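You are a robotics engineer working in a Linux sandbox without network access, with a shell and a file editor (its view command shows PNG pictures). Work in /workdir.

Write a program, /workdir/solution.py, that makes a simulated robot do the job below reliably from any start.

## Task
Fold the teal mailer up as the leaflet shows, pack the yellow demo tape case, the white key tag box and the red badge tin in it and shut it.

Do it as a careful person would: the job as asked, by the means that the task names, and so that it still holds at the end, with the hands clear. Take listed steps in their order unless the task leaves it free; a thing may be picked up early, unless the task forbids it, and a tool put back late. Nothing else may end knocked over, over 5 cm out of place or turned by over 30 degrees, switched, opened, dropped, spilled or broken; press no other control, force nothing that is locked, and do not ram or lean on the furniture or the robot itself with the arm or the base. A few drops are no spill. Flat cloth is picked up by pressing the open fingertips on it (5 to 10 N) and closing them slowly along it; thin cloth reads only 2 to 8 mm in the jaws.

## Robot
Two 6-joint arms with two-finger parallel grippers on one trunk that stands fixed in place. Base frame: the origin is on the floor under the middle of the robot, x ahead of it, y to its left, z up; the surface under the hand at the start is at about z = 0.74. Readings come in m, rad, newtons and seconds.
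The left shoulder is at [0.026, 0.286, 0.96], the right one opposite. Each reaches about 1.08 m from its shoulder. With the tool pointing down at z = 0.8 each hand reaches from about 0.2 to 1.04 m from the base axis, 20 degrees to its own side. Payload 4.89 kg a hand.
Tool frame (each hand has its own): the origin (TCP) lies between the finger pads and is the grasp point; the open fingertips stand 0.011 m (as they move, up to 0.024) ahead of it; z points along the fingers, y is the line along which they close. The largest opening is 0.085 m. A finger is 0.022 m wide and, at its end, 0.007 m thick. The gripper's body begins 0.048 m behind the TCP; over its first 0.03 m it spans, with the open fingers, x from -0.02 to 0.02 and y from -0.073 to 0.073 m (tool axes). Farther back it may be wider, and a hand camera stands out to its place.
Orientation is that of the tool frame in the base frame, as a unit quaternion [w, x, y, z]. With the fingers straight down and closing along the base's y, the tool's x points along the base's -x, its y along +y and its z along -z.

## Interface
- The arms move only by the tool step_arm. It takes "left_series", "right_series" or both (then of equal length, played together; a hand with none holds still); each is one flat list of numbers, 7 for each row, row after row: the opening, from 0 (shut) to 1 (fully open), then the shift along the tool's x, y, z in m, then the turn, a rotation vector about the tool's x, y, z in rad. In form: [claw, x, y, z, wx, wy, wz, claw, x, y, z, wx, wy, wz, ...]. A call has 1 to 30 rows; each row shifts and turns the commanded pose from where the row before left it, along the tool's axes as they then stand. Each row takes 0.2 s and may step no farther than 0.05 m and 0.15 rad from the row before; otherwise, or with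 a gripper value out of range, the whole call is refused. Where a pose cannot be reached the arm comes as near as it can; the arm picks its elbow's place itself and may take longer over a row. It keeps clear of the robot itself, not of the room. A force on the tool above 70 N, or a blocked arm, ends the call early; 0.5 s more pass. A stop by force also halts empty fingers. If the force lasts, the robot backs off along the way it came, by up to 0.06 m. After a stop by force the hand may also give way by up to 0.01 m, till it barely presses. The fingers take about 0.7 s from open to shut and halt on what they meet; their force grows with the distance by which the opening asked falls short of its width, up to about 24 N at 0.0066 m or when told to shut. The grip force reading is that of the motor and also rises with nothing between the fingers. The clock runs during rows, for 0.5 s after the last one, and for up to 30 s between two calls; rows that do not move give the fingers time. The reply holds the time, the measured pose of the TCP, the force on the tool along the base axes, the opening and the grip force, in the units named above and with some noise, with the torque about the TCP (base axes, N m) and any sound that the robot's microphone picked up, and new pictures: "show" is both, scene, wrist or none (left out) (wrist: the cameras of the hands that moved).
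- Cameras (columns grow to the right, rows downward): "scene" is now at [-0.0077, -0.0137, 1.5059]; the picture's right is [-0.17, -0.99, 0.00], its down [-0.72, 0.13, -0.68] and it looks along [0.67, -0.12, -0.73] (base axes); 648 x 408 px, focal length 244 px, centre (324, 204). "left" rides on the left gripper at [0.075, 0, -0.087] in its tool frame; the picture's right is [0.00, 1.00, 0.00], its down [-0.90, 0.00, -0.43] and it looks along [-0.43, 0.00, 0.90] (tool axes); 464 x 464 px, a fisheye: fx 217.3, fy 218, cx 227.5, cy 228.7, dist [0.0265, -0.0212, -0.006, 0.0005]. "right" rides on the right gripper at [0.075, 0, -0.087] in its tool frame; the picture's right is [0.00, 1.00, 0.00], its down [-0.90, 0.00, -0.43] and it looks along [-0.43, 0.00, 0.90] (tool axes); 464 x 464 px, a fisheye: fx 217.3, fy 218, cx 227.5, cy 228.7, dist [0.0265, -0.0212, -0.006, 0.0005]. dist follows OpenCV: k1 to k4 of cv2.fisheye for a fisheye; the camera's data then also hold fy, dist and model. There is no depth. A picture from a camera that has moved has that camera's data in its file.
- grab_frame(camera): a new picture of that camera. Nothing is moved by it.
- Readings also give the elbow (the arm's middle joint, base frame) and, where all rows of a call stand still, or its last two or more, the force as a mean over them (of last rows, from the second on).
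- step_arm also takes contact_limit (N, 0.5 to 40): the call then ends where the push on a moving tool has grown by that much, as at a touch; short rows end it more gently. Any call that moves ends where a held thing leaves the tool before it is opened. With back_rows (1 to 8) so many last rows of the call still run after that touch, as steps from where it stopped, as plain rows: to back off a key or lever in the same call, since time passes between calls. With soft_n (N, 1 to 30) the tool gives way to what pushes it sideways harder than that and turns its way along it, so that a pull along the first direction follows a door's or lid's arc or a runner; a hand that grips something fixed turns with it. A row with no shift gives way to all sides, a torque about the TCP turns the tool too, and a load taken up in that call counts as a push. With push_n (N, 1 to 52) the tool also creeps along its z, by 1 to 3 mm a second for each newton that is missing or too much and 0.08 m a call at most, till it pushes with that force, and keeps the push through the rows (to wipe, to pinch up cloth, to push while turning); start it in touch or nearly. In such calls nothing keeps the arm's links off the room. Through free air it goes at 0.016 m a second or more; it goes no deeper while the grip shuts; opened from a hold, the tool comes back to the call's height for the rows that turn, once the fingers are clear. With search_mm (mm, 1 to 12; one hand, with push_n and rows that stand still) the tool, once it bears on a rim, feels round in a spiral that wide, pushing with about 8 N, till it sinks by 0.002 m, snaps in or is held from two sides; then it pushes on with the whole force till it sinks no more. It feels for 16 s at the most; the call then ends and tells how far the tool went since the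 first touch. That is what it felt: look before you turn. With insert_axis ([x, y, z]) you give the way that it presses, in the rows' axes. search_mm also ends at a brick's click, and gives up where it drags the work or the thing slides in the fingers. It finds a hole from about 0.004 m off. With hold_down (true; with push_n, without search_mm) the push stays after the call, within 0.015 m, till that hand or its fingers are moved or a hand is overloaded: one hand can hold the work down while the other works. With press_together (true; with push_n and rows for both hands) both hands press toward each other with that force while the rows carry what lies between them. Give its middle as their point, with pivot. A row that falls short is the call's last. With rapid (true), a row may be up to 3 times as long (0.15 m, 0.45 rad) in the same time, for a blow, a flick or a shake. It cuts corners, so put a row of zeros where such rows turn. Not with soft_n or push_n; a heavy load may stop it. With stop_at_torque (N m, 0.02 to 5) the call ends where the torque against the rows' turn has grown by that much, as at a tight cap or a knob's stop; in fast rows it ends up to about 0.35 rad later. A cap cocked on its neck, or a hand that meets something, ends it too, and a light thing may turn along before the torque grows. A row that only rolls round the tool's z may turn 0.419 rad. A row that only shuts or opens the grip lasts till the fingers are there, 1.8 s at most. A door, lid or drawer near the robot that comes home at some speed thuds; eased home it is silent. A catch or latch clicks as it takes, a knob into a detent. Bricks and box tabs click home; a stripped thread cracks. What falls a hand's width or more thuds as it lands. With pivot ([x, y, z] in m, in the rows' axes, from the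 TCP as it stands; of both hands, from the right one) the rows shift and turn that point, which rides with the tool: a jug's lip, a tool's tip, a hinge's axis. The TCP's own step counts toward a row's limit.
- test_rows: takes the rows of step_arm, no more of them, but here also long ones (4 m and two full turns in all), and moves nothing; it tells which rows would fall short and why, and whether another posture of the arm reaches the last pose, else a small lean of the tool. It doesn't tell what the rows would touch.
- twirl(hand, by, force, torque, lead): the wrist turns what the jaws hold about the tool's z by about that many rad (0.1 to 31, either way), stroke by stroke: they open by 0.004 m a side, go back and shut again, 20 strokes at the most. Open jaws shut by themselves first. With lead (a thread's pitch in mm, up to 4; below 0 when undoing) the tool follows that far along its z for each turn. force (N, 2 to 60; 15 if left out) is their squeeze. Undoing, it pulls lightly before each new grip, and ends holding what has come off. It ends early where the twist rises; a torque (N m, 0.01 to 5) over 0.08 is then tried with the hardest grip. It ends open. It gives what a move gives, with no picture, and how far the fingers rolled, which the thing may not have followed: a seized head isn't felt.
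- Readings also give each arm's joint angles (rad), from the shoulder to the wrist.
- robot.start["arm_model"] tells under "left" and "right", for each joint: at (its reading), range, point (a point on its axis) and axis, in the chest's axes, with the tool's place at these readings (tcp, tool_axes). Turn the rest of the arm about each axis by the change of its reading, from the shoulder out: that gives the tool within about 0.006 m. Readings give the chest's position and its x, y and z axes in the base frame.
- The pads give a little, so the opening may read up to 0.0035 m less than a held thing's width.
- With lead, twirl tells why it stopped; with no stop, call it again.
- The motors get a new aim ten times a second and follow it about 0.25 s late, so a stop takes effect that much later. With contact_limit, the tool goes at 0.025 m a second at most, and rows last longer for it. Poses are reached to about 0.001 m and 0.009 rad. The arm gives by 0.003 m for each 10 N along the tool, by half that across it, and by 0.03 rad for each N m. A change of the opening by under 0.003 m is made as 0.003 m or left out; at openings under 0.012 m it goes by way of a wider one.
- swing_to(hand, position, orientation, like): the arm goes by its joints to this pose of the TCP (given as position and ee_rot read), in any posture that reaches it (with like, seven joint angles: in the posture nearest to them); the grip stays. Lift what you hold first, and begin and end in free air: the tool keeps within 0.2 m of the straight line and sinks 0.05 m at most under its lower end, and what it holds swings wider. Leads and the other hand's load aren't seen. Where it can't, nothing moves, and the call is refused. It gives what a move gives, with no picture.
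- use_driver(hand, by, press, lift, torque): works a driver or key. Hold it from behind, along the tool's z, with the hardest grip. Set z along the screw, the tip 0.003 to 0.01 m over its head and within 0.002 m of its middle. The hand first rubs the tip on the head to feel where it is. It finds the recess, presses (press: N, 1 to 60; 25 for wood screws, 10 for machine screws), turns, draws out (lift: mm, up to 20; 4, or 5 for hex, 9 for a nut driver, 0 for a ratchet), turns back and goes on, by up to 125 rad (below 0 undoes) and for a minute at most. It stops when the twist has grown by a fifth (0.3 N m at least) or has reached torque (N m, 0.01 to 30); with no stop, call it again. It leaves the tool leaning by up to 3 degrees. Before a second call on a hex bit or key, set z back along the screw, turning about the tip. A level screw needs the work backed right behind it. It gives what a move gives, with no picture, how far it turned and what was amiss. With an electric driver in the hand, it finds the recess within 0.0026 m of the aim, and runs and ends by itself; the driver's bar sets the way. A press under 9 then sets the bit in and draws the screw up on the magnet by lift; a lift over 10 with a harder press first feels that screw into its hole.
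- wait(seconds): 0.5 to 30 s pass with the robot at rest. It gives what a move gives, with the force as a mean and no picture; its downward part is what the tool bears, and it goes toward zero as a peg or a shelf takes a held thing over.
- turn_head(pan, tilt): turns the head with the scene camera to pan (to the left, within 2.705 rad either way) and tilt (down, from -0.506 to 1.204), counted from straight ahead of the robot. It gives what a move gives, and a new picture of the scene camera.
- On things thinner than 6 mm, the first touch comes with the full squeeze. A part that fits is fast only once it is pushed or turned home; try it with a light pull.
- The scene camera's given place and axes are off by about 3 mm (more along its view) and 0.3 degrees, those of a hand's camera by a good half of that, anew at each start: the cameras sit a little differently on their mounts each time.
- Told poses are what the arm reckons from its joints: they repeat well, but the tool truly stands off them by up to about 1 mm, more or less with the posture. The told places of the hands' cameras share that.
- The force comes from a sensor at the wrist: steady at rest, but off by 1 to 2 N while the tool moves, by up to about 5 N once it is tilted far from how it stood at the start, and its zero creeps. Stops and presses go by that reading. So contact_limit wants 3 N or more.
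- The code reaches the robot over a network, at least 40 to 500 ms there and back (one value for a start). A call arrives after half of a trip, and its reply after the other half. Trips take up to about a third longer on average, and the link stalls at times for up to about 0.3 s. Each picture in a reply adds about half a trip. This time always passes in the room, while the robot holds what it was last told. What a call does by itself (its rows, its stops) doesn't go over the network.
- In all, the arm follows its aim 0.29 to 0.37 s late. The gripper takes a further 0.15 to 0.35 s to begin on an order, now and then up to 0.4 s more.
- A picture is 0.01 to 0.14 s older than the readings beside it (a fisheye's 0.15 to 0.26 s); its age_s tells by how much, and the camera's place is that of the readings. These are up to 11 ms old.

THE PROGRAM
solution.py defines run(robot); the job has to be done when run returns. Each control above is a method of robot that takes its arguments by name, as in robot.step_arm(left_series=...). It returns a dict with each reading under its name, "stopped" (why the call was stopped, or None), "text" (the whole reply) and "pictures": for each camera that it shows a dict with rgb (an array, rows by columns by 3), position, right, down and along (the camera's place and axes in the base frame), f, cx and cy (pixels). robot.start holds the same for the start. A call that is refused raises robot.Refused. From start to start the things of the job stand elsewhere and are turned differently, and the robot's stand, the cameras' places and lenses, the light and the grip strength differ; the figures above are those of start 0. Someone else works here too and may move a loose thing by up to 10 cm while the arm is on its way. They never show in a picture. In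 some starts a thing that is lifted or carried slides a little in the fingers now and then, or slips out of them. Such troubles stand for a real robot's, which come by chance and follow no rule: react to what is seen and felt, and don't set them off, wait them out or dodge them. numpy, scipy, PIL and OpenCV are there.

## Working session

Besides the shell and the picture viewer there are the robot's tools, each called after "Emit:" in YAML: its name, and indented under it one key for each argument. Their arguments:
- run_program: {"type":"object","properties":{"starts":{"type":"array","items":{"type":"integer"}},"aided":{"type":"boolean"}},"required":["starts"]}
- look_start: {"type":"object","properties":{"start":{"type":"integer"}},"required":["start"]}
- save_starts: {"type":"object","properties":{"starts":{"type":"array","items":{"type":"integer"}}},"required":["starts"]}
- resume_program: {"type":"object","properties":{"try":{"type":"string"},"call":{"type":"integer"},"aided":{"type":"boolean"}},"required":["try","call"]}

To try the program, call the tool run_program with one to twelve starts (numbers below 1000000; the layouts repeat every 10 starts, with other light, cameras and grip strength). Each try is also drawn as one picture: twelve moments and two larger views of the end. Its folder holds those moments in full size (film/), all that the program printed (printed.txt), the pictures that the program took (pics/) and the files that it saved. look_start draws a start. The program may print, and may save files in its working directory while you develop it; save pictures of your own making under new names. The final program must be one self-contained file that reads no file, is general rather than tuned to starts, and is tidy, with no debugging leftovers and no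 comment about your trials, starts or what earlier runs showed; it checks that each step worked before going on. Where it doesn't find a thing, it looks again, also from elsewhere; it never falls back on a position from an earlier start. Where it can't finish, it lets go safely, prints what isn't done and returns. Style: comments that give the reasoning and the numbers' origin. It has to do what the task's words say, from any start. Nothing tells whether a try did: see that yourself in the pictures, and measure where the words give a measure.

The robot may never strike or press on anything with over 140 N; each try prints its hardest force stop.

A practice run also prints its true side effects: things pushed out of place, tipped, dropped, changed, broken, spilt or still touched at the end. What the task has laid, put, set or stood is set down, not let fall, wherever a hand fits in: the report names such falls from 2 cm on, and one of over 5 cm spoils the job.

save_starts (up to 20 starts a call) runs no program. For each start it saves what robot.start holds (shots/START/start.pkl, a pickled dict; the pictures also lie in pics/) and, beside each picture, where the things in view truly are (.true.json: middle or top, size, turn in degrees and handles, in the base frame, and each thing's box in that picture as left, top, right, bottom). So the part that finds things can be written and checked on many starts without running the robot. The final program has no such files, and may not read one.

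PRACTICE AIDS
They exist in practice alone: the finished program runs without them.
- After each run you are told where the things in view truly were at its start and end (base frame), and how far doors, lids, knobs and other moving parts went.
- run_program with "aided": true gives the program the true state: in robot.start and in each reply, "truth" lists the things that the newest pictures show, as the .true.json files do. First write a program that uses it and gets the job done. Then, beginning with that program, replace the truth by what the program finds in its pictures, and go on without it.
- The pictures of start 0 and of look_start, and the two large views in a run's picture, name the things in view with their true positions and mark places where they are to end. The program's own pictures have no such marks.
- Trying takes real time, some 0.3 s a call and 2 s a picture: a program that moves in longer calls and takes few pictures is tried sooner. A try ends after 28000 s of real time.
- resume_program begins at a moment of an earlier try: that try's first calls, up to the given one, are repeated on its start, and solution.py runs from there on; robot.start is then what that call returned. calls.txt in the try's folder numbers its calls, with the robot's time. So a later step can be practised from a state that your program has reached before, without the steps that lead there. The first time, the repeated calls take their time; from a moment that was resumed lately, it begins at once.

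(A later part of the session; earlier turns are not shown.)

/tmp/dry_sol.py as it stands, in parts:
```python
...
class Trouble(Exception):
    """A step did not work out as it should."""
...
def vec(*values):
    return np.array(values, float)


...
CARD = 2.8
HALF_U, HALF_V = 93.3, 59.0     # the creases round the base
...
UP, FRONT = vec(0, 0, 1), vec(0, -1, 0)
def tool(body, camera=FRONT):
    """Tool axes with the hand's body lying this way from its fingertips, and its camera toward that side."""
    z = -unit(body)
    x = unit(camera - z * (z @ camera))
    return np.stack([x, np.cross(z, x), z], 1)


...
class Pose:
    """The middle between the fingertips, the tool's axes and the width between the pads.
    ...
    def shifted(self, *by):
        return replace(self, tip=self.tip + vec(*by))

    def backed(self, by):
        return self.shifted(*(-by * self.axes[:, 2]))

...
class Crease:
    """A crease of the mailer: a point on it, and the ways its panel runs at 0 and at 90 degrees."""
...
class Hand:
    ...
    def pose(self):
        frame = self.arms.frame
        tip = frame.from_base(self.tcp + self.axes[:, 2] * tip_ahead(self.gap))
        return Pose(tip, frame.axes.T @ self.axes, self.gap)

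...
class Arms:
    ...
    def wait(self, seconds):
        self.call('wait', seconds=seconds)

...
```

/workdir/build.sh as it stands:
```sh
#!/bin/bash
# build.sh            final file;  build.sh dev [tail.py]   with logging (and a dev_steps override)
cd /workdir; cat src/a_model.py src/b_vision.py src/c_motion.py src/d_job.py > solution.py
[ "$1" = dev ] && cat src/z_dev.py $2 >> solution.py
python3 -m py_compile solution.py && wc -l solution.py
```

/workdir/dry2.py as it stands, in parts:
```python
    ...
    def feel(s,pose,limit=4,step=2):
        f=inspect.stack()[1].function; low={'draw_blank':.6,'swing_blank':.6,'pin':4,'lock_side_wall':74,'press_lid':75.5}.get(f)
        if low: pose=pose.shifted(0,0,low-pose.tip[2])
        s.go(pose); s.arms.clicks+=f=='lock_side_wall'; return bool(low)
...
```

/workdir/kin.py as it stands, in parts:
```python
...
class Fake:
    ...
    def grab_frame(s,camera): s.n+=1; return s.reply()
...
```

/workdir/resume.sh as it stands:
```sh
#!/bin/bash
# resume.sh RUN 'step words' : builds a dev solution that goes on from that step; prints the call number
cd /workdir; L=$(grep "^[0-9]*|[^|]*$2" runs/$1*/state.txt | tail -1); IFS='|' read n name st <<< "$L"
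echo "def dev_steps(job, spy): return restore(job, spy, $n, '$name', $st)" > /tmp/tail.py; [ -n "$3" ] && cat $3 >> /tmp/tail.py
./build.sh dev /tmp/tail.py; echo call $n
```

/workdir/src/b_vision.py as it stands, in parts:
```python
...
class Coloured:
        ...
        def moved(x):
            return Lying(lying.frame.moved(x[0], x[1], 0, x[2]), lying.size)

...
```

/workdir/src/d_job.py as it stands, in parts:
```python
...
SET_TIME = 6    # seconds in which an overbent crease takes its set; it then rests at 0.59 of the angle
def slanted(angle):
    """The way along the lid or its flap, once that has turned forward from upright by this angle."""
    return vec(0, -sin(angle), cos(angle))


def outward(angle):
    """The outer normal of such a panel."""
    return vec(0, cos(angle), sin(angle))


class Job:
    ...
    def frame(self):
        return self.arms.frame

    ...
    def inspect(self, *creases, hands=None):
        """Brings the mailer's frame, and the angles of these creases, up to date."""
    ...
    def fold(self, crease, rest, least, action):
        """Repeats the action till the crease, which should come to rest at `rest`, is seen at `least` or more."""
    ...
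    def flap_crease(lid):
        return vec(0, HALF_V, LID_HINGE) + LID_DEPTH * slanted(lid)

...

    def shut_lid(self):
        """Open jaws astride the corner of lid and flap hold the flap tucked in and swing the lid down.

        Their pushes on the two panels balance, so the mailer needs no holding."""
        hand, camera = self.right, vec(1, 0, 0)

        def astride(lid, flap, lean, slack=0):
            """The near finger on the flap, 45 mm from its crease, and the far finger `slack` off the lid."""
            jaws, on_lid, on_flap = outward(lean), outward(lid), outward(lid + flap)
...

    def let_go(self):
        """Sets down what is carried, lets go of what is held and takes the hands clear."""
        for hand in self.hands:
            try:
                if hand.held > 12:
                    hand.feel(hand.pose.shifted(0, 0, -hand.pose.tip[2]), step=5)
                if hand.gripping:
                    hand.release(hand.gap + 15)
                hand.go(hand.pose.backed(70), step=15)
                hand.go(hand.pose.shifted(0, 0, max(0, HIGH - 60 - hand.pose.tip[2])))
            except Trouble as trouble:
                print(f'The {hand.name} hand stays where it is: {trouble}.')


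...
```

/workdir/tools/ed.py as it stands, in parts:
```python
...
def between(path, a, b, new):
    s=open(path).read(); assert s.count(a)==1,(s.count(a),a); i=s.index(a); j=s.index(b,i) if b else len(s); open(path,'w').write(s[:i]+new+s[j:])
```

```bash
cd /workdir && cat tools/ed.py && cat > /tmp/e1.py <<'EOF'
exec(open('tools/ed.py').read())
between(D, "    def shut_lid(self):", "    def let_go(self):", '''    def square_up(self):
        """The flap has only 9 mm to spare on either side, so two fingers push the mailer to a place known exactly."""
        wall, push = Crease((0, -HALF_V, CARD / 2), FRONT, UP), 6

        def at(hand, off):
            return wall.push(90, 18, tool((0.45 * hand.side, -0.2, 1)), (70 * hand.side, 0, 0), off)

        self.arms.go({hand: [at(hand, 14).shifted(120 * hand.side, 0, 130), at(hand, 14).backed(70), at(hand, 14)]
                      for hand in self.hands})
        self.arms.go({hand: [at(hand, -push)] for hand in self.hands}, step=3, rest=3)
        self.arms.frame = self.frame.moved(0, push)
        self.arms.go({hand: [at(hand, 14), at(hand, 14).backed(70), at(hand, 14).shifted(120 * hand.side, 0, 130)]
                      for hand in self.hands})

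    def shut_lid(self):
        """Open jaws astride the corner of lid and flap hold the flap tucked in and swing the lid down.

        Their pushes on the two panels balance, so the mailer needs no holding."""
        hand, camera = self.right, vec(1, 0, 0)

        def astride(lid, flap, lean=0, slack=0):
            """The near finger on the flap, but 8 mm over the front wall, and the far finger `slack` off the lid."""
            jaws, on_lid, on_flap, corner = outward(lean), outward(lid), outward(lid + flap), self.flap_crease(lid)
            near = (corner + min(45, corner[2] - 82) * slanted(lid + flap)
                    + on_flap * (CARD / 2 + 7.5 * max(0, jaws @ on_flap)))
            gap = min(70, ((corner - near) @ on_lid + CARD / 2) / (jaws @ on_lid) + slack)
            return Pose(near + jaws * gap / 2, tool(slanted(lean), camera), gap)

        def by_far_finger(place, gap=78):
            return Pose(place - outward(12) * gap / 2, tool(slanted(12), camera), gap)

        start = astride(0, 40, slack=14).shifted(0, 0, 25)
        for _ in range(3):
            self.square_up()
            squared = self.frame
            hand.go(replace(start, tip=vec(200, -20, 290)), start.shifted(0, -20, 50))
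            self.inspect(hands=[self.left])
            if self.frame is squared:
                break
            self.inspect()
        # The lid gives by some degrees as the flap is bent under it, far enough to pass inside the front wall.
        hand.go(start)
        hand.go(*(astride(np.interp(flap, (40, 50, 70), (2, 5, 8)), flap, slack=14) for flap in range(40, 111, 10)),
                astride(9, 113, slack=6), astride(10, 113), step=6, rest=3)
        # The flap's tip enters the mailer at 55 degrees. The hand then rocks back, till the tip is 25 mm deep.
        hand.go(*(astride(lid, np.interp(lid, (64, 74), (113, 106)), np.interp(lid, (25, 60, 74), (0, 25, 12)))
                  for lid in range(14, 75, 3)), step=4, rest=1)
        # The near finger leaves the flap to the front wall, and the far one takes the lid down.
        far = hand.pose.tip + outward(12) * hand.gap / 2
        hand.go(*(by_far_finger(far, gap) for gap in np.linspace(hand.gap, 78, 6)), rest=2)
        hand.feel(by_far_finger(vec(0, far[1], 77)), 20, step=4)
        hand.go(hand.pose.shifted(0, 0, 130), step=15)
        self.folds['flap'] = 90
        self.fold('lid', 89, 84, self.press_lid)

    def press_lid(self):
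        hand, on_lid = self.right, Pose(vec(0, -40, 92), tool(UP))
        hand.go(on_lid.shifted(0, 0, 100))
        if not hand.feel(on_lid, 10, step=5):
            hand.feel(on_lid.shifted(0, 0, -24), 10)
        height = hand.pose.tip[2]
        self.arms.wait(SET_TIME)
        hand.go(hand.pose.shifted(0, 0, 16), step=4)
        hand.go(on_lid.shifted(0, 0, 100))
        # The shut lid is felt at 75.5 mm; a wing or the flap caught on something would hold it higher.
        if height > 80:
            raise Trouble('something holds the lid up')

''')
EOF
python3 /tmp/e1.py; cat > /tmp/t2.py <<'EOF'
_steps = dev_steps
def dev_steps(job, spy):
    out = _steps(job, spy); spy.verbose = ('lid', 'flap')
    old = job.right.go
    def go(*path, **k):
        if len(path) < 6: return old(*path, **k)
        for i in range(0, len(path), 4):
            old(*path[i:i + 4], **k); spy.grab_frame(camera='left')
    job.right.go = go
    return out
EOF
./resume.sh 045 'shut the lid' /tmp/t2.py; grep -n "def between" -A8 tools/ed.py | head -20; grep -n "def let_go" src/d_job.py
```

```text
A,B,C,D,Z=('/workdir/src/%s.py'%n for n in ('a_model','b_vision','c_motion','d_job','z_dev'))
def sub(path, old, new):
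    s=open(path).read(); assert s.count(old)==1, (s.count(old), old); open(path,'w').write(s.replace(old,new))
def between(path, a, b, new):
    s=open(path).read(); assert s.count(a)==1,(s.count(a),a); i=s.index(a); j=s.index(b,i) if b else len(s); open(path,'w').write(s[:i]+new+s[j:])
1629 solution.py
call 378
4:def between(path, a, b, new):
5-    s=open(path).read(); assert s.count(a)==1,(s.count(a),a); i=s.index(a); j=s.index(b,i) if b else len(s); open(path,'w').write(s[:i]+new+s[j:])
721:    def let_go(self):
```

Emit:
resume_program:
  try: "runs/045_start2"
  call: 378
  aided: true

```text
start 2: the program ran to its end; ended at 770 s after 44 calls; force stops 0; side effects: none; picture: runs/047_start2/film.png
truly, at the start (base frame, m): teal mailer middle [0.652, -0.195, 0.741], turned -114.0 degrees; yellow demo tape case middle [0.74, 0.125, 0.783], turned -90.0 degrees; teal mailer inside top [0.655, -0.197, 0.743], turned -114.0 degrees; white key tag box middle [0.556, 0.08, 0.757], turned 178.0 degrees; red badge tin middle [0.66, 0.125, 0.758], turned -90.0 degrees; teal mailer right back ear middle [0.689, -0.34, 0.741], turned to 0.0 degrees (shut 90.0, open 0.0); teal mailer right outer wall middle [0.599, -0.313, 0.741], turned to -0.0 degrees (shut 90.0, open 0.0); teal mailer right wall top middle [0.583, -0.348, 0.741], turned to 0.0 degrees (shut 90.0, open 0.0); teal mailer right inner wall middle [0.567, -0.383, 0.741], turned to 0.0 degrees (shut 90.0, open 0.0); teal mailer back wall middle [0.738, -0.234, 0.741], turned to -0.0 degrees (shut 90.0, open 0.0); teal mailer right lid wing middle [0.778, -0.371, 0.741], turned to 0.0 degrees (shut 90.0, open 0.0); teal mailer right front ear middle [0.519, -0.263, 0.741],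 turned to -0.0 degrees (shut 90.0, open 0.0); order board middle [0.65, 0.125, 0.744], turned -90.0 degrees; teal mailer lid middle [0.823, -0.272, 0.741], turned to -0.0 degrees (shut 90.0, open 0.0); teal mailer front wall middle [0.566, -0.157, 0.741], turned to 0.0 degrees (shut 90.0, open 0.0); teal mailer left back ear middle [0.784, -0.127, 0.741], turned to 0.0 degrees (shut 90.0, open 0.0)
truly, at the end (base frame, m): teal mailer left wall top middle [0.698, -0.112, 0.812], turned to 90.8 degrees (shut 90.0, open 0.0); teal mailer right wall top middle [0.698, -0.293, 0.813], turned to 89.0 degrees (shut 90.0, open 0.0); teal mailer left outer wall middle [0.698, -0.109, 0.777], turned to 89.6 degrees (shut 90.0, open 0.0); teal mailer left lid wing middle [0.698, -0.12, 0.787], turned to 89.5 degrees (shut 90.0, open 0.0); teal mailer right outer wall middle [0.698, -0.296, 0.777], turned to 89.6 degrees (shut 90.0, open 0.0); teal mailer right lid wing middle [0.699, -0.284, 0.787], turned to 90.3 degrees (shut 90.0, open 0.0); order board middle [0.65, 0.125, 0.744], turned -90.0 degrees; teal mailer lid middle [0.699, -0.203, 0.813], turned to 88.6 degrees (shut 90.0, open 0.0); teal mailer back wall middle [0.757, -0.202, 0.777], turned to 90.6 degrees (shut 90.0, open 0.0); yellow patch plug middle [0.762, 0.228, 0.754], turned -90.0 degrees; blue t-shirt middle [0.877, -0.623, 0.774], its own corners (two of the hem, then the upper outer ends) [[0.877, -0.692, 0.742], [0.877, -0.636, 0.741], [0.971, -0.596, 0.741], [0.795, -0.683, 0.745]], the middle of its top edge [0.882, -0.532, 0.741], 21% lying open; teal mailer tuck flap middle [0.642, -0.203, 0.782], turned to 91.0 degrees (shut 90.0, open 0.0); teal mailer front wall middle [0.639, -0.203,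 0.777], turned to 89.4 degrees (shut 90.0, open 0.0); green patch plug middle [0.762, 0.268, 0.754], turned -90.0 degrees; yellow patch lead middle [0.895, 0.228, 0.752]; green patch lead middle [0.895, 0.268, 0.752]
truly, parts that move: teal mailer right back ear turns from 90 (shut) to 0 (open) degrees: 0 at the start, 0 to 0 on the way, 0 at the end; teal mailer right outer wall turns from 90 (shut) to 0 (open) degrees: -0 at the start, -0 to 89.6 on the way, 89.6 at the end; teal mailer right wall top turns from 90 (shut) to 0 (open) degrees: 0 at the start, 0 to 89.1 on the way, 89 at the end; teal mailer right inner wall turns from 90 (shut) to 0 (open) degrees: 0 at the start, 0 to 90.5 on the way, 90.5 at the end; teal mailer back wall turns from 90 (shut) to 0 (open) degrees: -0 at the start, -0 to 91.1 on the way, 90.6 at the end; teal mailer right lid wing turns from 90 (shut) to 0 (open) degrees: 0 at the start, 0 to 90.4 on the way, 90.3 at the end; teal mailer right front ear turns from 90 (shut) to 0 (open) degrees: -0 at the start, -0 to 89.5 on the way, 89.5 at the end; teal mailer lid turns from 90 (shut) to 0 (open) degrees: -0 at the start, -0.3 to 88.7 on the way, 88.6 at the end
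The mailer is folded, packed and shut.
```

```bash
cd /workdir && cut -c1-210 runs/047_start2/log.txt
```

```text
== shut the lid
#379 t696 l [-68.9 -86.1  17.9] F [-0.6  0.5  0.2] | r [ 69.5 -84.9  17.2] F [ 1.3  0.2 -0.3] 
         Lwing 90, Rwing 90, flap 42 box [-2.5 -3.   1. ] yaw -90.0 tilt 0
#380 t699 l [-69.4 -65.8  17.5] F [-0.3 -0.7 -0.8] | r [ 69.6 -64.9  17.3] F [ 0.9 -0.7 -0.1] 
         Lwing 90, Rwing 90, flap 42 box [-2.5  6.   1. ] yaw -89.0 tilt 0
#381 t700 l [-189.5  -85.3  147.9] F [ 0.2  0.4 -0.6] | r [189.6 -84.7 146.7] F [ 0.3 -0.5 -0.3] 
         Lwing 90, Rwing 90, flap 42 box [-2.5 -0.   1. ] yaw -89.0 tilt 0
#382 t706 r [  1.7  34.8 300.7] F [ 0.3  0.3 -0.6] gap 38.7 
         Lwing 90, lid -0, Rwing 90, flap 42 box [-2.5 -0.   1. ] yaw -89.0 tilt 0
#383 t707 l [-215.2   59.5  160.3] F [-0.4 -0.1 -0.3] 
         Lwing 90, lid -0, Rwing 90, flap 42 box [-2.5 -0.   1. ] yaw -89.0 tilt 0
  V #385 mailer True match 0.93 seen err [2.5 2.  0.  1.4] used [ 2.5 -0.   0.  -0.9] lid 2/-0.3, Bwall 89/89.5 0.1s
#386 t710 r [  0.3  55.4 250.4] F [ 0.3  0.3 -0.1] gap 38.7 
         Lwing 90, lid -0, Rwing 90, flap 42 box [-2.5 -0.   1. ] yaw -89.0 tilt 0
#387 t714 r [  0.8  28.1 198.8] F [-1.  -0.8  1.5] gap 57.3 
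         Lwing 90, lid 7, Rwing 90, flap 69 box [-2.5 -0.   1. ] yaw -89.0 tilt 0
#389 t717 r [  0.9  31.9 166.4] F [-0.8 -1.2  2.4] gap 58.0 
         Lwing 90, lid 6, Rwing 90, flap 109 box [-2.5 -0.   1. ] yaw -89.0 tilt 0
#391 t719 r [  0.6  22.5 162.8] F [0.6 0.3 2.2] gap 44.3 
         Lwing 90, lid 8, Rwing 90, flap 112 box [-2.5 -0.   1. ] yaw -89.0 tilt 0
#393 t722 r [  1.2   6.  148.2] F [-0.1  1.5  3.6] gap 47.7 
         Lwing 90, lid 20, Rwing 90, flap 112 box [-2.5 -0.   1. ] yaw -89.0 tilt 0
#395 t726 r [  0.7  -7.  133.1] F [1.  1.5 3.1] gap 49.6 
         Lwing 90, lid 32, Rwing 90, flap 114 box [-2.5 -0.   1. ] yaw -89.0 tilt 0
#397 t729 r [  0.9 -16.7 117.4] F [1.4 0.2 3.1] gap 51.2 
         Lwing 90, lid 43, Rwing 90, flap 113 box [-2.5 -0.   1. ] yaw -89.0 tilt 0
#399 t732 r [  0.6 -23.2  99. ] F [ 1.9 -0.7  3.1] gap 53.6 
         Lwing 90, lid 56, Rwing 90, flap 111 box [-2.5  1.   1. ] yaw -90.0 tilt 0
#401 t735 r [  1. -26.  89.] F [0.5 0.6 0.6] gap 50.8 stopped in row 6 (right hand): the held thing left the tool
         Lwing 90, lid 69, Rwing 90, flap 104 box [-2.5  3.   1. ] yaw -90.0 tilt 0
#403 t737 r [  0.1 -26.8  89.2] F [1.7 1.2 2.1] gap 50.5 
         Lwing 90, lid 69, Rwing 90, flap 104 box [-2.5  3.   1. ] yaw -90.0 tilt 0
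#405 t738 r [ -0.2 -28.9  88.1] F [1.1 1.7 2.4] gap 50.8 
         Lwing 90, lid 71, Rwing 90, flap 103 box [-3.5  2.   1. ] yaw -90.0 tilt 0
#407 t740 r [  0.1 -37.5  86.1] F [0.7 1.3 0. ] gap 67.6 
         Lwing 90, lid 72, Rwing 90, flap 103 box [-2.5  1.   1. ] yaw -90.0 tilt 0
#409 t742 r [  0.2 -42.2  84.4] F [0.7 0.7 0.1] gap 78.4 
         Lwing 90, lid 72, Rwing 90, flap 103 box [-2.5  1.   1. ] yaw -90.0 tilt 0
#411 t743 r [  0.1 -43.3  70. ] F [ 0.9 -0.7  1.9] gap 78.7 
         Lwing 90, lid 85, Rwing 90, flap 95 box [-2.5  1.   1. ] yaw -90.0 tilt 0
#412 t746 r [  0.2 -43.3 198.4] F [ 1.5  0.2 -1. ] gap 78.4 
         Lwing 90, lid 85, Rwing 90, flap 95 box [-2.5  1.   1. ] yaw -90.0 tilt 0
#413 t749 r [ -0.1 -40.8 192.1] F [ 0.2  0.4 -0.7] 
         Lwing 90, lid 85, Rwing 90, flap 95 box [-2.5  1.   1. ] yaw -90.0 tilt 0
#414 t754 r [ -0.3 -40.3  91.5] F [-0.8  0.5  0.2] 
         Lwing 90, lid 85, Rwing 90, flap 95 box [-2.5  1.   1. ] yaw -90.0 tilt 0
#415 t757 r [  0.3 -40.3  75.3] F [0.6 0.7 1.9] stopped in row 12 (right hand): TOUCH
         Lwing 90, lid 89, Rwing 90, flap 91 box [-2.5  1.   1. ] yaw -90.0 tilt 0
#417 t765 r [ -0.1 -40.5  90.7] F [0.1 0.5 0.1] 
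         Lwing 90, lid 89, Rwing 90, flap 91 box [-2.5  1.   1. ] yaw -90.0 tilt 0
#418 t766 r [ -0.1 -40.6 191.1] F [ 0.8  0.2 -0.4] 
         Lwing 90, lid 89, Rwing 90, flap 91 box [-2.5  1.   1. ] yaw -90.0 tilt 0
#419 t768 l [-215.    59.4  160.3] F [ 0.2 -0.  -0.3] | r [215.1  58.9 159.9] F [ 0.5 -0.1 -0.1] 
         Lwing 90, lid 89, Rwing 90, flap 91 box [-2.5  1.   1. ] yaw -90.0 tilt 0
  V #422 mailer True match 0.95 seen err [0.5 0.5 0.  0.9] used [0.5 0.5 0.  0.9] lid 92/88.6, Bwall 89/90.6 0.2s
  S Bwall 91, Fwall 89, LFear 90, Lin 89, Lwing 90, Lout 90, Ltop 91, lid 89, RFear 90, Rin 90, Rwing 90, Rout 90, Rtop 89, flap 91 [('case', [-0.0, -23.0, 38.0], 1, 0), ('box', [2.0, 20.0, 11.0], 0, 0), ('tin'
```

View /workdir/runs/047_start2/film.png

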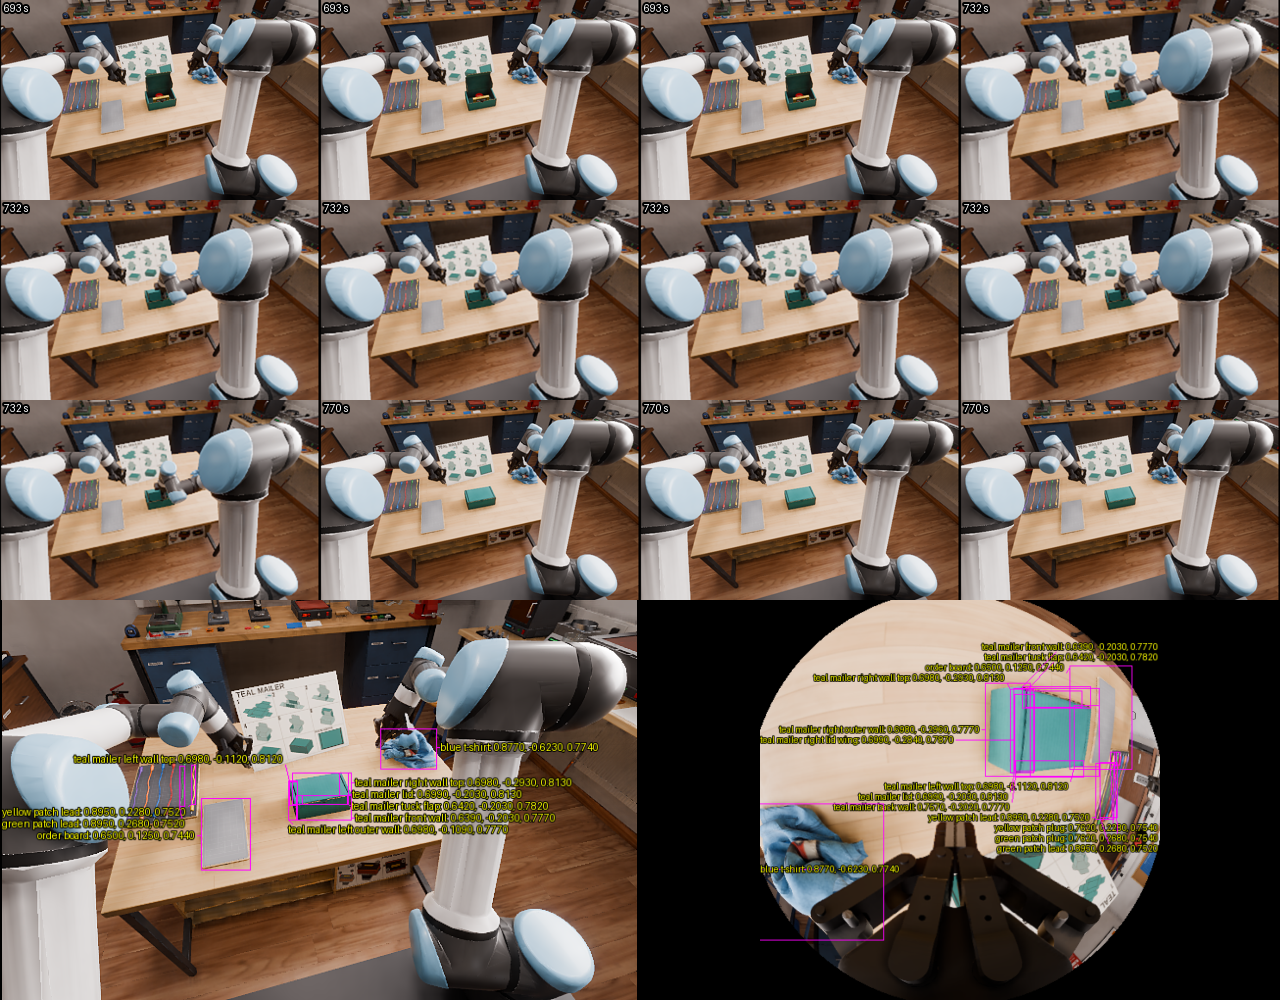

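```bash
cd /workdir
cp -r src bak/src_047 && ./build.sh dev
```

```text
1618 solution.py
```

Emit:
run_program:
  starts: [30,31,33,34,35]
  aided: true

```text
start 30: the program ran to its end; ended at 785 s after 376 calls; force stops 0; side effects: none; picture: runs/048_start30/film.png
truly, at the start (base frame, m): teal mailer middle [0.67, -0.254, 0.741], turned -77.0 degrees; yellow demo tape case middle [0.84, 0.075, 0.783], turned -90.0 degrees; teal mailer inside top [0.674, -0.253, 0.743], turned -77.0 degrees; white key tag box middle [0.648, 0.111, 0.757], turned -27.0 degrees; red badge tin middle [0.76, 0.075, 0.758], turned -90.0 degrees; green patch plug middle [0.862, 0.218, 0.754], turned -90.0 degrees; red patch plug middle [0.862, 0.258, 0.754], turned -90.0 degrees; order board middle [0.75, 0.075, 0.744], turned -90.0 degrees; yellow patch plug middle [0.862, 0.178, 0.754], turned -90.0 degrees; teal mailer right front ear middle [0.605, -0.388, 0.741], turned to -0.0 degrees (shut 90.0, open 0.0); blue patch plug middle [0.862, 0.298, 0.754], turned -90.0 degrees; teal mailer front wall middle [0.578, -0.275, 0.741], turned to 0.0 degrees (shut 90.0, open 0.0); orange patch plug middle [0.862, 0.338, 0.754], turned -90.0 degrees; teal mailer right outer wall middle [0.699, -0.38, 0.741], turned to -0.0 degrees (shut 90.0, open 0.0); teal mailer right wall top middle [0.707, -0.418, 0.741], turned to 0.0 degrees (shut 90.0, open 0.0); purple patch plug middle [0.862, 0.378, 0.754], turned -90.0 degrees
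truly, at the end (base frame, m): teal mailer left wall top middle [0.696, -0.111, 0.813], turned to 82.9 degrees (shut 90.0, open 0.0); teal mailer right wall top middle [0.695, -0.291, 0.813], turned to 86.2 degrees (shut 90.0, open 0.0); order board middle [0.75, 0.075, 0.744], turned -90.0 degrees; teal mailer left outer wall middle [0.696, -0.108, 0.777], turned to 89.7 degrees (shut 90.0, open 0.0); teal mailer left lid wing middle [0.696, -0.119, 0.787], turned to 89.1 degrees (shut 90.0, open 0.0); teal mailer right outer wall middle [0.695, -0.295, 0.777], turned to 89.6 degrees (shut 90.0, open 0.0); teal mailer right lid wing middle [0.695, -0.283, 0.787], turned to 89.6 degrees (shut 90.0, open 0.0); teal mailer left inner wall middle [0.696, -0.115, 0.778], turned to 96.5 degrees (shut 90.0, open 0.0); teal mailer right inner wall middle [0.695, -0.288, 0.778], turned to 93.2 degrees (shut 90.0, open 0.0); yellow patch plug middle [0.862, 0.178, 0.754], turned -90.0 degrees; teal mailer lid middle [0.696, -0.201, 0.813], turned to 88.6 degrees (shut 90.0, open 0.0); teal mailer back wall middle [0.754, -0.202, 0.777], turned to 90.7 degrees (shut 90.0, open 0.0); green patch plug middle [0.862, 0.218, 0.754], turned -90.0 degrees; teal mailer tuck flap middle [0.639, -0.201, 0.782], turned to 91.0 degrees (shut 90.0, open 0.0); teal mailer front wall middle [0.636, -0.201, 0.777], turned to 89.3 degrees (shut 90.0, open 0.0); red patch plug middle [0.862, 0.258, 0.754], turned -90.0 degrees
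truly, parts that move: teal mailer right front ear turns from 90 (shut) to 0 (open) degrees: -0 at the start, -25.5 to 147.4 on the way, 89.5 at the end; teal mailer front wall turns from 90 (shut) to 0 (open) degrees: 0 at the start, -2.5 to 147.3 on the way, 89.3 at the end; teal mailer right outer wall turns from 90 (shut) to 0 (open) degrees: -0 at the start, -0 to 90.3 on the way, 89.6 at the end; teal mailer right wall top turns from 90 (shut) to 0 (open) degrees: 0 at the start, -1.2 to 98.4 on the way, 86.2 at the end; teal mailer back wall turns from 90 (shut) to 0 (open) degrees: -0 at the start, -1.1 to 148.8 on the way, 90.7 at the end; teal mailer left back ear turns from 90 (shut) to 0 (open) degrees: 0 at the start, -29.8 to 147.4 on the way, 89.5 at the end; teal mailer left lid wing turns from 90 (shut) to 0 (open) degrees: 0 at the start, 0 to 151.9 on the way, 89.1 at the end; teal mailer lid turns from 90 (shut) to 0 (open) degrees: -0 at the start, -2.2 to 88.6 on the way, 88.6 at the end
The mailer is folded, packed and shut.

start 31: the program ran to its end; ended at 837 s after 390 calls; force stops 0; side effects: none; picture: runs/048_start31/film.png
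truly, at the start (base frame, m): teal mailer middle [0.788, -0.257, 0.741], turned -115.0 degrees; yellow demo tape case middle [0.89, 0.075, 0.783], turned -90.0 degrees; teal mailer inside top [0.792, -0.258, 0.743], turned -115.0 degrees; white key tag box middle [0.707, 0.029, 0.757], turned 59.0 degrees; red badge tin middle [0.81, 0.075, 0.758], turned -90.0 degrees; teal mailer right front ear middle [0.655, -0.324, 0.741], turned to -0.0 degrees (shut 90.0, open 0.0); teal mailer right wall top middle [0.718, -0.41, 0.741], turned to 0.0 degrees (shut 90.0, open 0.0); teal mailer right outer wall middle [0.734, -0.374, 0.741], turned to -0.0 degrees (shut 90.0, open 0.0); teal mailer right inner wall middle [0.702, -0.444, 0.741], turned to 0.0 degrees (shut 90.0, open 0.0); teal mailer front wall middle [0.702, -0.218, 0.741], turned to 0.0 degrees (shut 90.0, open 0.0); teal mailer right back ear middle [0.824, -0.401, 0.741], turned to 0.0 degrees (shut 90.0, open 0.0); teal mailer back wall middle [0.874, -0.296, 0.741], turned to -0.0 degrees (shut 90.0, open 0.0); red patch plug middle [0.912, 0.258, 0.754], turned -90.0 degrees; blue patch plug middle [0.912, 0.298, 0.754], turned -90.0 degrees; green patch plug middle [0.912, 0.218, 0.754], turned -90.0 degrees; order board middle [0.8, 0.075, 0.744], turned -90.0 degrees
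truly, at the end (base frame, m): teal mailer left wall top middle [0.691, -0.111, 0.813], turned to 84.5 degrees (shut 90.0, open 0.0); teal mailer right wall top middle [0.69, -0.292, 0.813], turned to 86.9 degrees (shut 90.0, open 0.0); order board middle [0.8, 0.075, 0.744], turned -90.0 degrees; teal mailer left outer wall middle [0.691, -0.108, 0.777], turned to 89.6 degrees (shut 90.0, open 0.0); teal mailer left lid wing middle [0.692, -0.119, 0.787], turned to 89.1 degrees (shut 90.0, open 0.0); teal mailer right outer wall middle [0.69, -0.295, 0.777], turned to 89.6 degrees (shut 90.0, open 0.0); teal mailer right lid wing middle [0.691, -0.284, 0.787], turned to 89.1 degrees (shut 90.0, open 0.0); teal mailer left inner wall middle [0.691, -0.115, 0.778], turned to 94.9 degrees (shut 90.0, open 0.0); teal mailer right inner wall middle [0.69, -0.288, 0.778], turned to 92.5 degrees (shut 90.0, open 0.0); teal mailer lid middle [0.692, -0.202, 0.813], turned to 88.7 degrees (shut 90.0, open 0.0); teal mailer back wall middle [0.749, -0.202, 0.777], turned to 90.6 degrees (shut 90.0, open 0.0); yellow patch plug middle [0.912, 0.178, 0.754], turned -90.0 degrees; teal mailer tuck flap middle [0.635, -0.201, 0.782], turned to 91.0 degrees (shut 90.0, open 0.0); teal mailer front wall middle [0.632, -0.201, 0.777], turned to 89.4 degrees (shut 90.0, open 0.0); green patch plug middle [0.912, 0.218, 0.754], turned -90.0 degrees; red patch plug middle [0.912, 0.258, 0.754], turned -90.0 degrees
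truly, parts that move: teal mailer right front ear turns from 90 (shut) to 0 (open) degrees: -0 at the start, -21.3 to 143.7 on the way, 89.5 at the end; teal mailer right wall top turns from 90 (shut) to 0 (open) degrees: 0 at the start, -1.1 to 99.6 on the way, 86.9 at the end; teal mailer right outer wall turns from 90 (shut) to 0 (open) degrees: -0 at the start, -0 to 90.3 on the way, 89.6 at the end; teal mailer right inner wall turns from 90 (shut) to 0 (open) degrees: 0 at the start, 0 to 109.6 on the way, 92.5 at the end; teal mailer front wall turns from 90 (shut) to 0 (open) degrees: 0 at the start, -2.4 to 145.8 on the way, 89.4 at the end; teal mailer right back ear turns from 90 (shut) to 0 (open) degrees: 0 at the start, -38.3 to 144.8 on the way, 89.5 at the end; teal mailer back wall turns from 90 (shut) to 0 (open) degrees: -0 at the start, -1.2 to 150.9 on the way, 90.6 at the end; teal mailer left front ear turns from 90 (shut) to 0 (open) degrees: -0 at the start, -21.3 to 148.7 on the way, 89.5 at the end
The mailer is folded, packed and shut.

start 33: the program ran to its end; ended at 944 s after 377 calls; force stops 0; side effects: none; picture: runs/048_start33/film.png
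truly, at the start (base frame, m): teal mailer middle [0.672, -0.256, 0.741], turned -108.0 degrees; yellow demo tape case middle [0.733, 0.123, 0.783], turned -89.0 degrees; teal mailer inside top [0.676, -0.257, 0.743], turned -108.0 degrees; white key tag box middle [0.554, 0.165, 0.757], turned -14.0 degrees; red badge tin middle [0.653, 0.122, 0.758], turned -89.0 degrees; order board middle [0.643, 0.121, 0.744], turned -89.0 degrees; yellow patch plug middle [0.762, 0.228, 0.754], turned -90.0 degrees; green patch plug middle [0.762, 0.268, 0.754], turned -90.0 degrees; red patch plug middle [0.762, 0.308, 0.754], turned -90.0 degrees; teal mailer right back ear middle [0.724, -0.395, 0.741], turned to 0.0 degrees (shut 90.0, open 0.0); teal mailer right outer wall middle [0.632, -0.379, 0.741], turned to -0.0 degrees (shut 90.0, open 0.0); teal mailer right wall top middle [0.62, -0.416, 0.741], turned to 0.0 degrees (shut 90.0, open 0.0); blue patch plug middle [0.762, 0.348, 0.754], turned -90.0 degrees; teal mailer back wall middle [0.762, -0.285, 0.741], turned to -0.0 degrees (shut 90.0, open 0.0); teal mailer right inner wall middle [0.608, -0.452, 0.741], turned to 0.0 degrees (shut 90.0, open 0.0); teal mailer right front ear middle [0.547, -0.338, 0.741], turned to -0.0 degrees (shut 90.0, open 0.0)
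truly, at the end (base frame, m): teal mailer left wall top middle [0.696, -0.112, 0.813], turned to 85.7 degrees (shut 90.0, open 0.0); teal mailer right wall top middle [0.699, -0.292, 0.813], turned to 86.1 degrees (shut 90.0, open 0.0); teal mailer left outer wall middle [0.696, -0.108, 0.777], turned to 89.6 degrees (shut 90.0, open 0.0); teal mailer left lid wing middle [0.697, -0.12, 0.787], turned to 90.1 degrees (shut 90.0, open 0.0); teal mailer right outer wall middle [0.699, -0.295, 0.777], turned to 89.6 degrees (shut 90.0, open 0.0); teal mailer right lid wing middle [0.7, -0.284, 0.787], turned to 89.5 degrees (shut 90.0, open 0.0); teal mailer left inner wall middle [0.696, -0.115, 0.778], turned to 93.7 degrees (shut 90.0, open 0.0); teal mailer right inner wall middle [0.699, -0.288, 0.778], turned to 93.3 degrees (shut 90.0, open 0.0); order board middle [0.643, 0.121, 0.744], turned -89.0 degrees; teal mailer lid middle [0.699, -0.202, 0.813], turned to 88.8 degrees (shut 90.0, open 0.0); yellow patch plug middle [0.762, 0.228, 0.754], turned -90.0 degrees; teal mailer back wall middle [0.756, -0.201, 0.777], turned to 90.5 degrees (shut 90.0, open 0.0); blue t-shirt middle [0.877, -0.623, 0.774], its own corners (two of the hem, then the upper outer ends) [[0.877, -0.692, 0.742], [0.877, -0.636, 0.741], [0.971, -0.596, 0.741], [0.795, -0.683, 0.745]], the middle of its top edge [0.882, -0.532, 0.741], 21% lying open; teal mailer tuck flap middle [0.642, -0.203, 0.782], turned to 90.8 degrees (shut 90.0, open 0.0); teal mailer front wall middle [0.638, -0.203, 0.777], turned to 89.5 degrees (shut 90.0, open 0.0); green patch plug middle [0.762, 0.268, 0.754], turned -90.0 degrees
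truly, parts that move: teal mailer right back ear turns from 90 (shut) to 0 (open) degrees: 0 at the start, -32.6 to 148.7 on the way, 89.5 at the end; teal mailer right outer wall turns from 90 (shut) to 0 (open) degrees: -0 at the start, -0 to 90.3 on the way, 89.6 at the end; teal mailer right wall top turns from 90 (shut) to 0 (open) degrees: 0 at the start, -1.1 to 99.6 on the way, 86.1 at the end; teal mailer back wall turns from 90 (shut) to 0 (open) degrees: -0 at the start, -1.1 to 149.4 on the way, 90.5 at the end; teal mailer right inner wall turns from 90 (shut) to 0 (open) degrees: 0 at the start, 0 to 109.5 on the way, 93.3 at the end; teal mailer right front ear turns from 90 (shut) to 0 (open) degrees: -0 at the start, -27.8 to 146.5 on the way, 89.5 at the end; teal mailer left back ear turns from 90 (shut) to 0 (open) degrees: 0 at the start, -32.6 to 148.2 on the way, 89.5 at the end; teal mailer left outer wall turns from 90 (shut) to 0 (open) degrees: -0 at the start, -0 to 90.3 on the way, 89.6 at the end
The mailer is folded, packed and shut.

start 34: the program ran to its end; ended at 789 s after 403 calls; force stops 0; side effects: none; picture: runs/048_start34/film.png
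truly, at the start (base frame, m): teal mailer middle [0.774, -0.175, 0.741], turned -131.0 degrees; yellow demo tape case middle [0.89, 0.125, 0.783], turned -90.0 degrees; teal mailer inside top [0.777, -0.177, 0.743], turned -131.0 degrees; white key tag box middle [0.689, 0.08, 0.757], turned -114.0 degrees; red badge tin middle [0.81, 0.125, 0.758], turned -90.0 degrees; teal mailer right inner wall middle [0.638, -0.329, 0.741], turned to 0.0 degrees (shut 90.0, open 0.0); teal mailer right wall top middle [0.663, -0.301, 0.741], turned to 0.0 degrees (shut 90.0, open 0.0); teal mailer right outer wall middle [0.689, -0.271, 0.741], turned to -0.0 degrees (shut 90.0, open 0.0); teal mailer right front ear middle [0.628, -0.2, 0.741], turned to -0.0 degrees (shut 90.0, open 0.0); teal mailer right back ear middle [0.767, -0.323, 0.741], turned to 0.0 degrees (shut 90.0, open 0.0); teal mailer front wall middle [0.704, -0.112, 0.741], turned to 0.0 degrees (shut 90.0, open 0.0); teal mailer right lid wing middle [0.843, -0.38, 0.741], turned to 0.0 degrees (shut 90.0, open 0.0); order board middle [0.8, 0.125, 0.744], turned -90.0 degrees; teal mailer back wall middle [0.846, -0.237, 0.741], turned to -0.0 degrees (shut 90.0, open 0.0); teal mailer left front ear middle [0.782, -0.026, 0.741], turned to -0.0 degrees (shut 90.0, open 0.0)
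truly, at the end (base frame, m): teal mailer left wall top middle [0.695, -0.11, 0.813], turned to 82.5 degrees (shut 90.0, open 0.0); teal mailer right wall top middle [0.697, -0.291, 0.813], turned to 86.6 degrees (shut 90.0, open 0.0); teal mailer left outer wall middle [0.695, -0.107, 0.777], turned to 89.7 degrees (shut 90.0, open 0.0); teal mailer left lid wing middle [0.696, -0.118, 0.787], turned to 89.1 degrees (shut 90.0, open 0.0); teal mailer right outer wall middle [0.697, -0.294, 0.777], turned to 89.6 degrees (shut 90.0, open 0.0); teal mailer left inner wall middle [0.695, -0.114, 0.778], turned to 96.8 degrees (shut 90.0, open 0.0); teal mailer right lid wing middle [0.698, -0.282, 0.787], turned to 90.4 degrees (shut 90.0, open 0.0); teal mailer right inner wall middle [0.697, -0.287, 0.778], turned to 92.8 degrees (shut 90.0, open 0.0); order board middle [0.8, 0.125, 0.744], turned -90.0 degrees; teal mailer lid middle [0.697, -0.2, 0.813], turned to 88.8 degrees (shut 90.0, open 0.0); teal mailer back wall middle [0.755, -0.2, 0.777], turned to 90.5 degrees (shut 90.0, open 0.0); teal mailer tuck flap middle [0.64, -0.201, 0.782], turned to 90.8 degrees (shut 90.0, open 0.0); teal mailer front wall middle [0.637, -0.201, 0.777], turned to 89.6 degrees (shut 90.0, open 0.0); yellow patch plug middle [0.912, 0.228, 0.754], turned -90.0 degrees; green patch plug middle [0.912, 0.268, 0.754], turned -90.0 degrees; blue t-shirt middle [1.027, -0.623, 0.774], its own corners (two of the hem, then the upper outer ends) [[1.027, -0.692, 0.742], [1.027, -0.636, 0.741], [1.121, -0.596, 0.741], [0.945, -0.683, 0.745]], the middle of its top edge [1.032, -0.532, 0.741], 21% lying open
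truly, parts that move: teal mailer right inner wall turns from 90 (shut) to 0 (open) degrees: 0 at the start, 0 to 99.5 on the way, 92.8 at the end; teal mailer right wall top turns from 90 (shut) to 0 (open) degrees: 0 at the start, -1.1 to 99.4 on the way, 86.6 at the end; teal mailer right outer wall turns from 90 (shut) to 0 (open) degrees: -0 at the start, -0 to 90.3 on the way, 89.6 at the end; teal mailer right front ear turns from 90 (shut) to 0 (open) degrees: -0 at the start, -19.6 to 142.7 on the way, 89.5 at the end; teal mailer right back ear turns from 90 (shut) to 0 (open) degrees: 0 at the start, -28.9 to 152.9 on the way, 89.5 at the end; teal mailer front wall turns from 90 (shut) to 0 (open) degrees: 0 at the start, -2.4 to 145.1 on the way, 89.6 at the end; teal mailer right lid wing turns from 90 (shut) to 0 (open) degrees: 0 at the start, 0 to 154 on the way, 90.4 at the end; teal mailer back wall turns from 90 (shut) to 0 (open) degrees: -0 at the start, -1 to 148.5 on the way, 90.5 at the end
The mailer is folded, packed and shut.

start 35: the program ran to its end; ended at 745 s after 376 calls; force stops 0; side effects: none; picture: runs/048_start35/film.png
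truly, at the start (base frame, m): teal mailer middle [0.738, -0.207, 0.741], turned -96.0 degrees; yellow demo tape case middle [0.89, 0.125, 0.783], turned -90.0 degrees; teal mailer inside top [0.742, -0.208, 0.743], turned -96.0 degrees; white key tag box middle [0.689, 0.133, 0.757], turned 85.0 degrees; red badge tin middle [0.81, 0.125, 0.758], turned -90.0 degrees; teal mailer right front ear middle [0.633, -0.313, 0.741], turned to -0.0 degrees (shut 90.0, open 0.0); teal mailer front wall middle [0.644, -0.198, 0.741], turned to 0.0 degrees (shut 90.0, open 0.0); order board middle [0.8, 0.125, 0.744], turned -90.0 degrees; red patch plug middle [0.912, 0.308, 0.754], turned -90.0 degrees; green patch plug middle [0.912, 0.268, 0.754], turned -90.0 degrees; blue patch plug middle [0.912, 0.348, 0.754], turned -90.0 degrees; yellow patch plug middle [0.912, 0.228, 0.754], turned -90.0 degrees; orange patch plug middle [0.912, 0.388, 0.754], turned -90.0 degrees; teal mailer right outer wall middle [0.724, -0.336, 0.741], turned to -0.0 degrees (shut 90.0, open 0.0); teal mailer left front ear middle [0.657, -0.082, 0.741], turned to -0.0 degrees (shut 90.0, open 0.0); teal mailer right wall top middle [0.72, -0.374, 0.741], turned to 0.0 degrees (shut 90.0, open 0.0)
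truly, at the end (base frame, m): teal mailer left wall top middle [0.689, -0.111, 0.813], turned to 83.5 degrees (shut 90.0, open 0.0); teal mailer right wall top middle [0.695, -0.291, 0.813], turned to 87.8 degrees (shut 90.0, open 0.0); teal mailer left outer wall middle [0.688, -0.108, 0.777], turned to 89.6 degrees (shut 90.0, open 0.0); teal mailer right outer wall middle [0.696, -0.295, 0.777], turned to 89.6 degrees (shut 90.0, open 0.0); teal mailer left lid wing middle [0.689, -0.119, 0.787], turned to 89.3 degrees (shut 90.0, open 0.0); teal mailer right lid wing middle [0.695, -0.283, 0.787], turned to 89.1 degrees (shut 90.0, open 0.0); teal mailer left inner wall middle [0.689, -0.115, 0.778], turned to 95.9 degrees (shut 90.0, open 0.0); order board middle [0.8, 0.125, 0.744], turned -90.0 degrees; teal mailer lid middle [0.693, -0.201, 0.813], turned to 88.6 degrees (shut 90.0, open 0.0); teal mailer back wall middle [0.751, -0.199, 0.777], turned to 90.7 degrees (shut 90.0, open 0.0); teal mailer tuck flap middle [0.636, -0.203, 0.782], turned to 91.1 degrees (shut 90.0, open 0.0); teal mailer front wall middle [0.633, -0.203, 0.777], turned to 89.4 degrees (shut 90.0, open 0.0); yellow patch plug middle [0.912, 0.228, 0.754], turned -90.0 degrees; green patch plug middle [0.912, 0.268, 0.754], turned -90.0 degrees; blue t-shirt middle [1.027, -0.623, 0.774], its own corners (two of the hem, then the upper outer ends) [[1.027, -0.692, 0.742], [1.027, -0.636, 0.741], [1.121, -0.596, 0.741], [0.945, -0.683, 0.745]], the middle of its top edge [1.032, -0.532, 0.741], 21% lying open; red patch plug middle [0.912, 0.308, 0.754], turned -90.0 degrees
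truly, parts that move: teal mailer right front ear turns from 90 (shut) to 0 (open) degrees: -0 at the start, -21.3 to 145.5 on the way, 89.5 at the end; teal mailer front wall turns from 90 (shut) to 0 (open) degrees: 0 at the start, -2.4 to 145.8 on the way, 89.4 at the end; teal mailer right outer wall turns from 90 (shut) to 0 (open) degrees: -0 at the start, -0 to 90.3 on the way, 89.6 at the end; teal mailer left front ear turns from 90 (shut) to 0 (open) degrees: -0 at the start, -21.3 to 145.6 on the way, 89.5 at the end; teal mailer right wall top turns from 90 (shut) to 0 (open) degrees: 0 at the start, -1.2 to 99.6 on the way, 87.8 at the end; teal mailer back wall turns from 90 (shut) to 0 (open) degrees: -0 at the start, -1.3 to 149.4 on the way, 90.7 at the end; teal mailer left outer wall turns from 90 (shut) to 0 (open) degrees: -0 at the start, -0 to 90.4 on the way, 89.6 at the end; teal mailer left back ear turns from 90 (shut) to 0 (open) degrees: 0 at the start, -32.3 to 148.5 on the way, 89.5 at the end
The mailer is folded, packed and shut.
```

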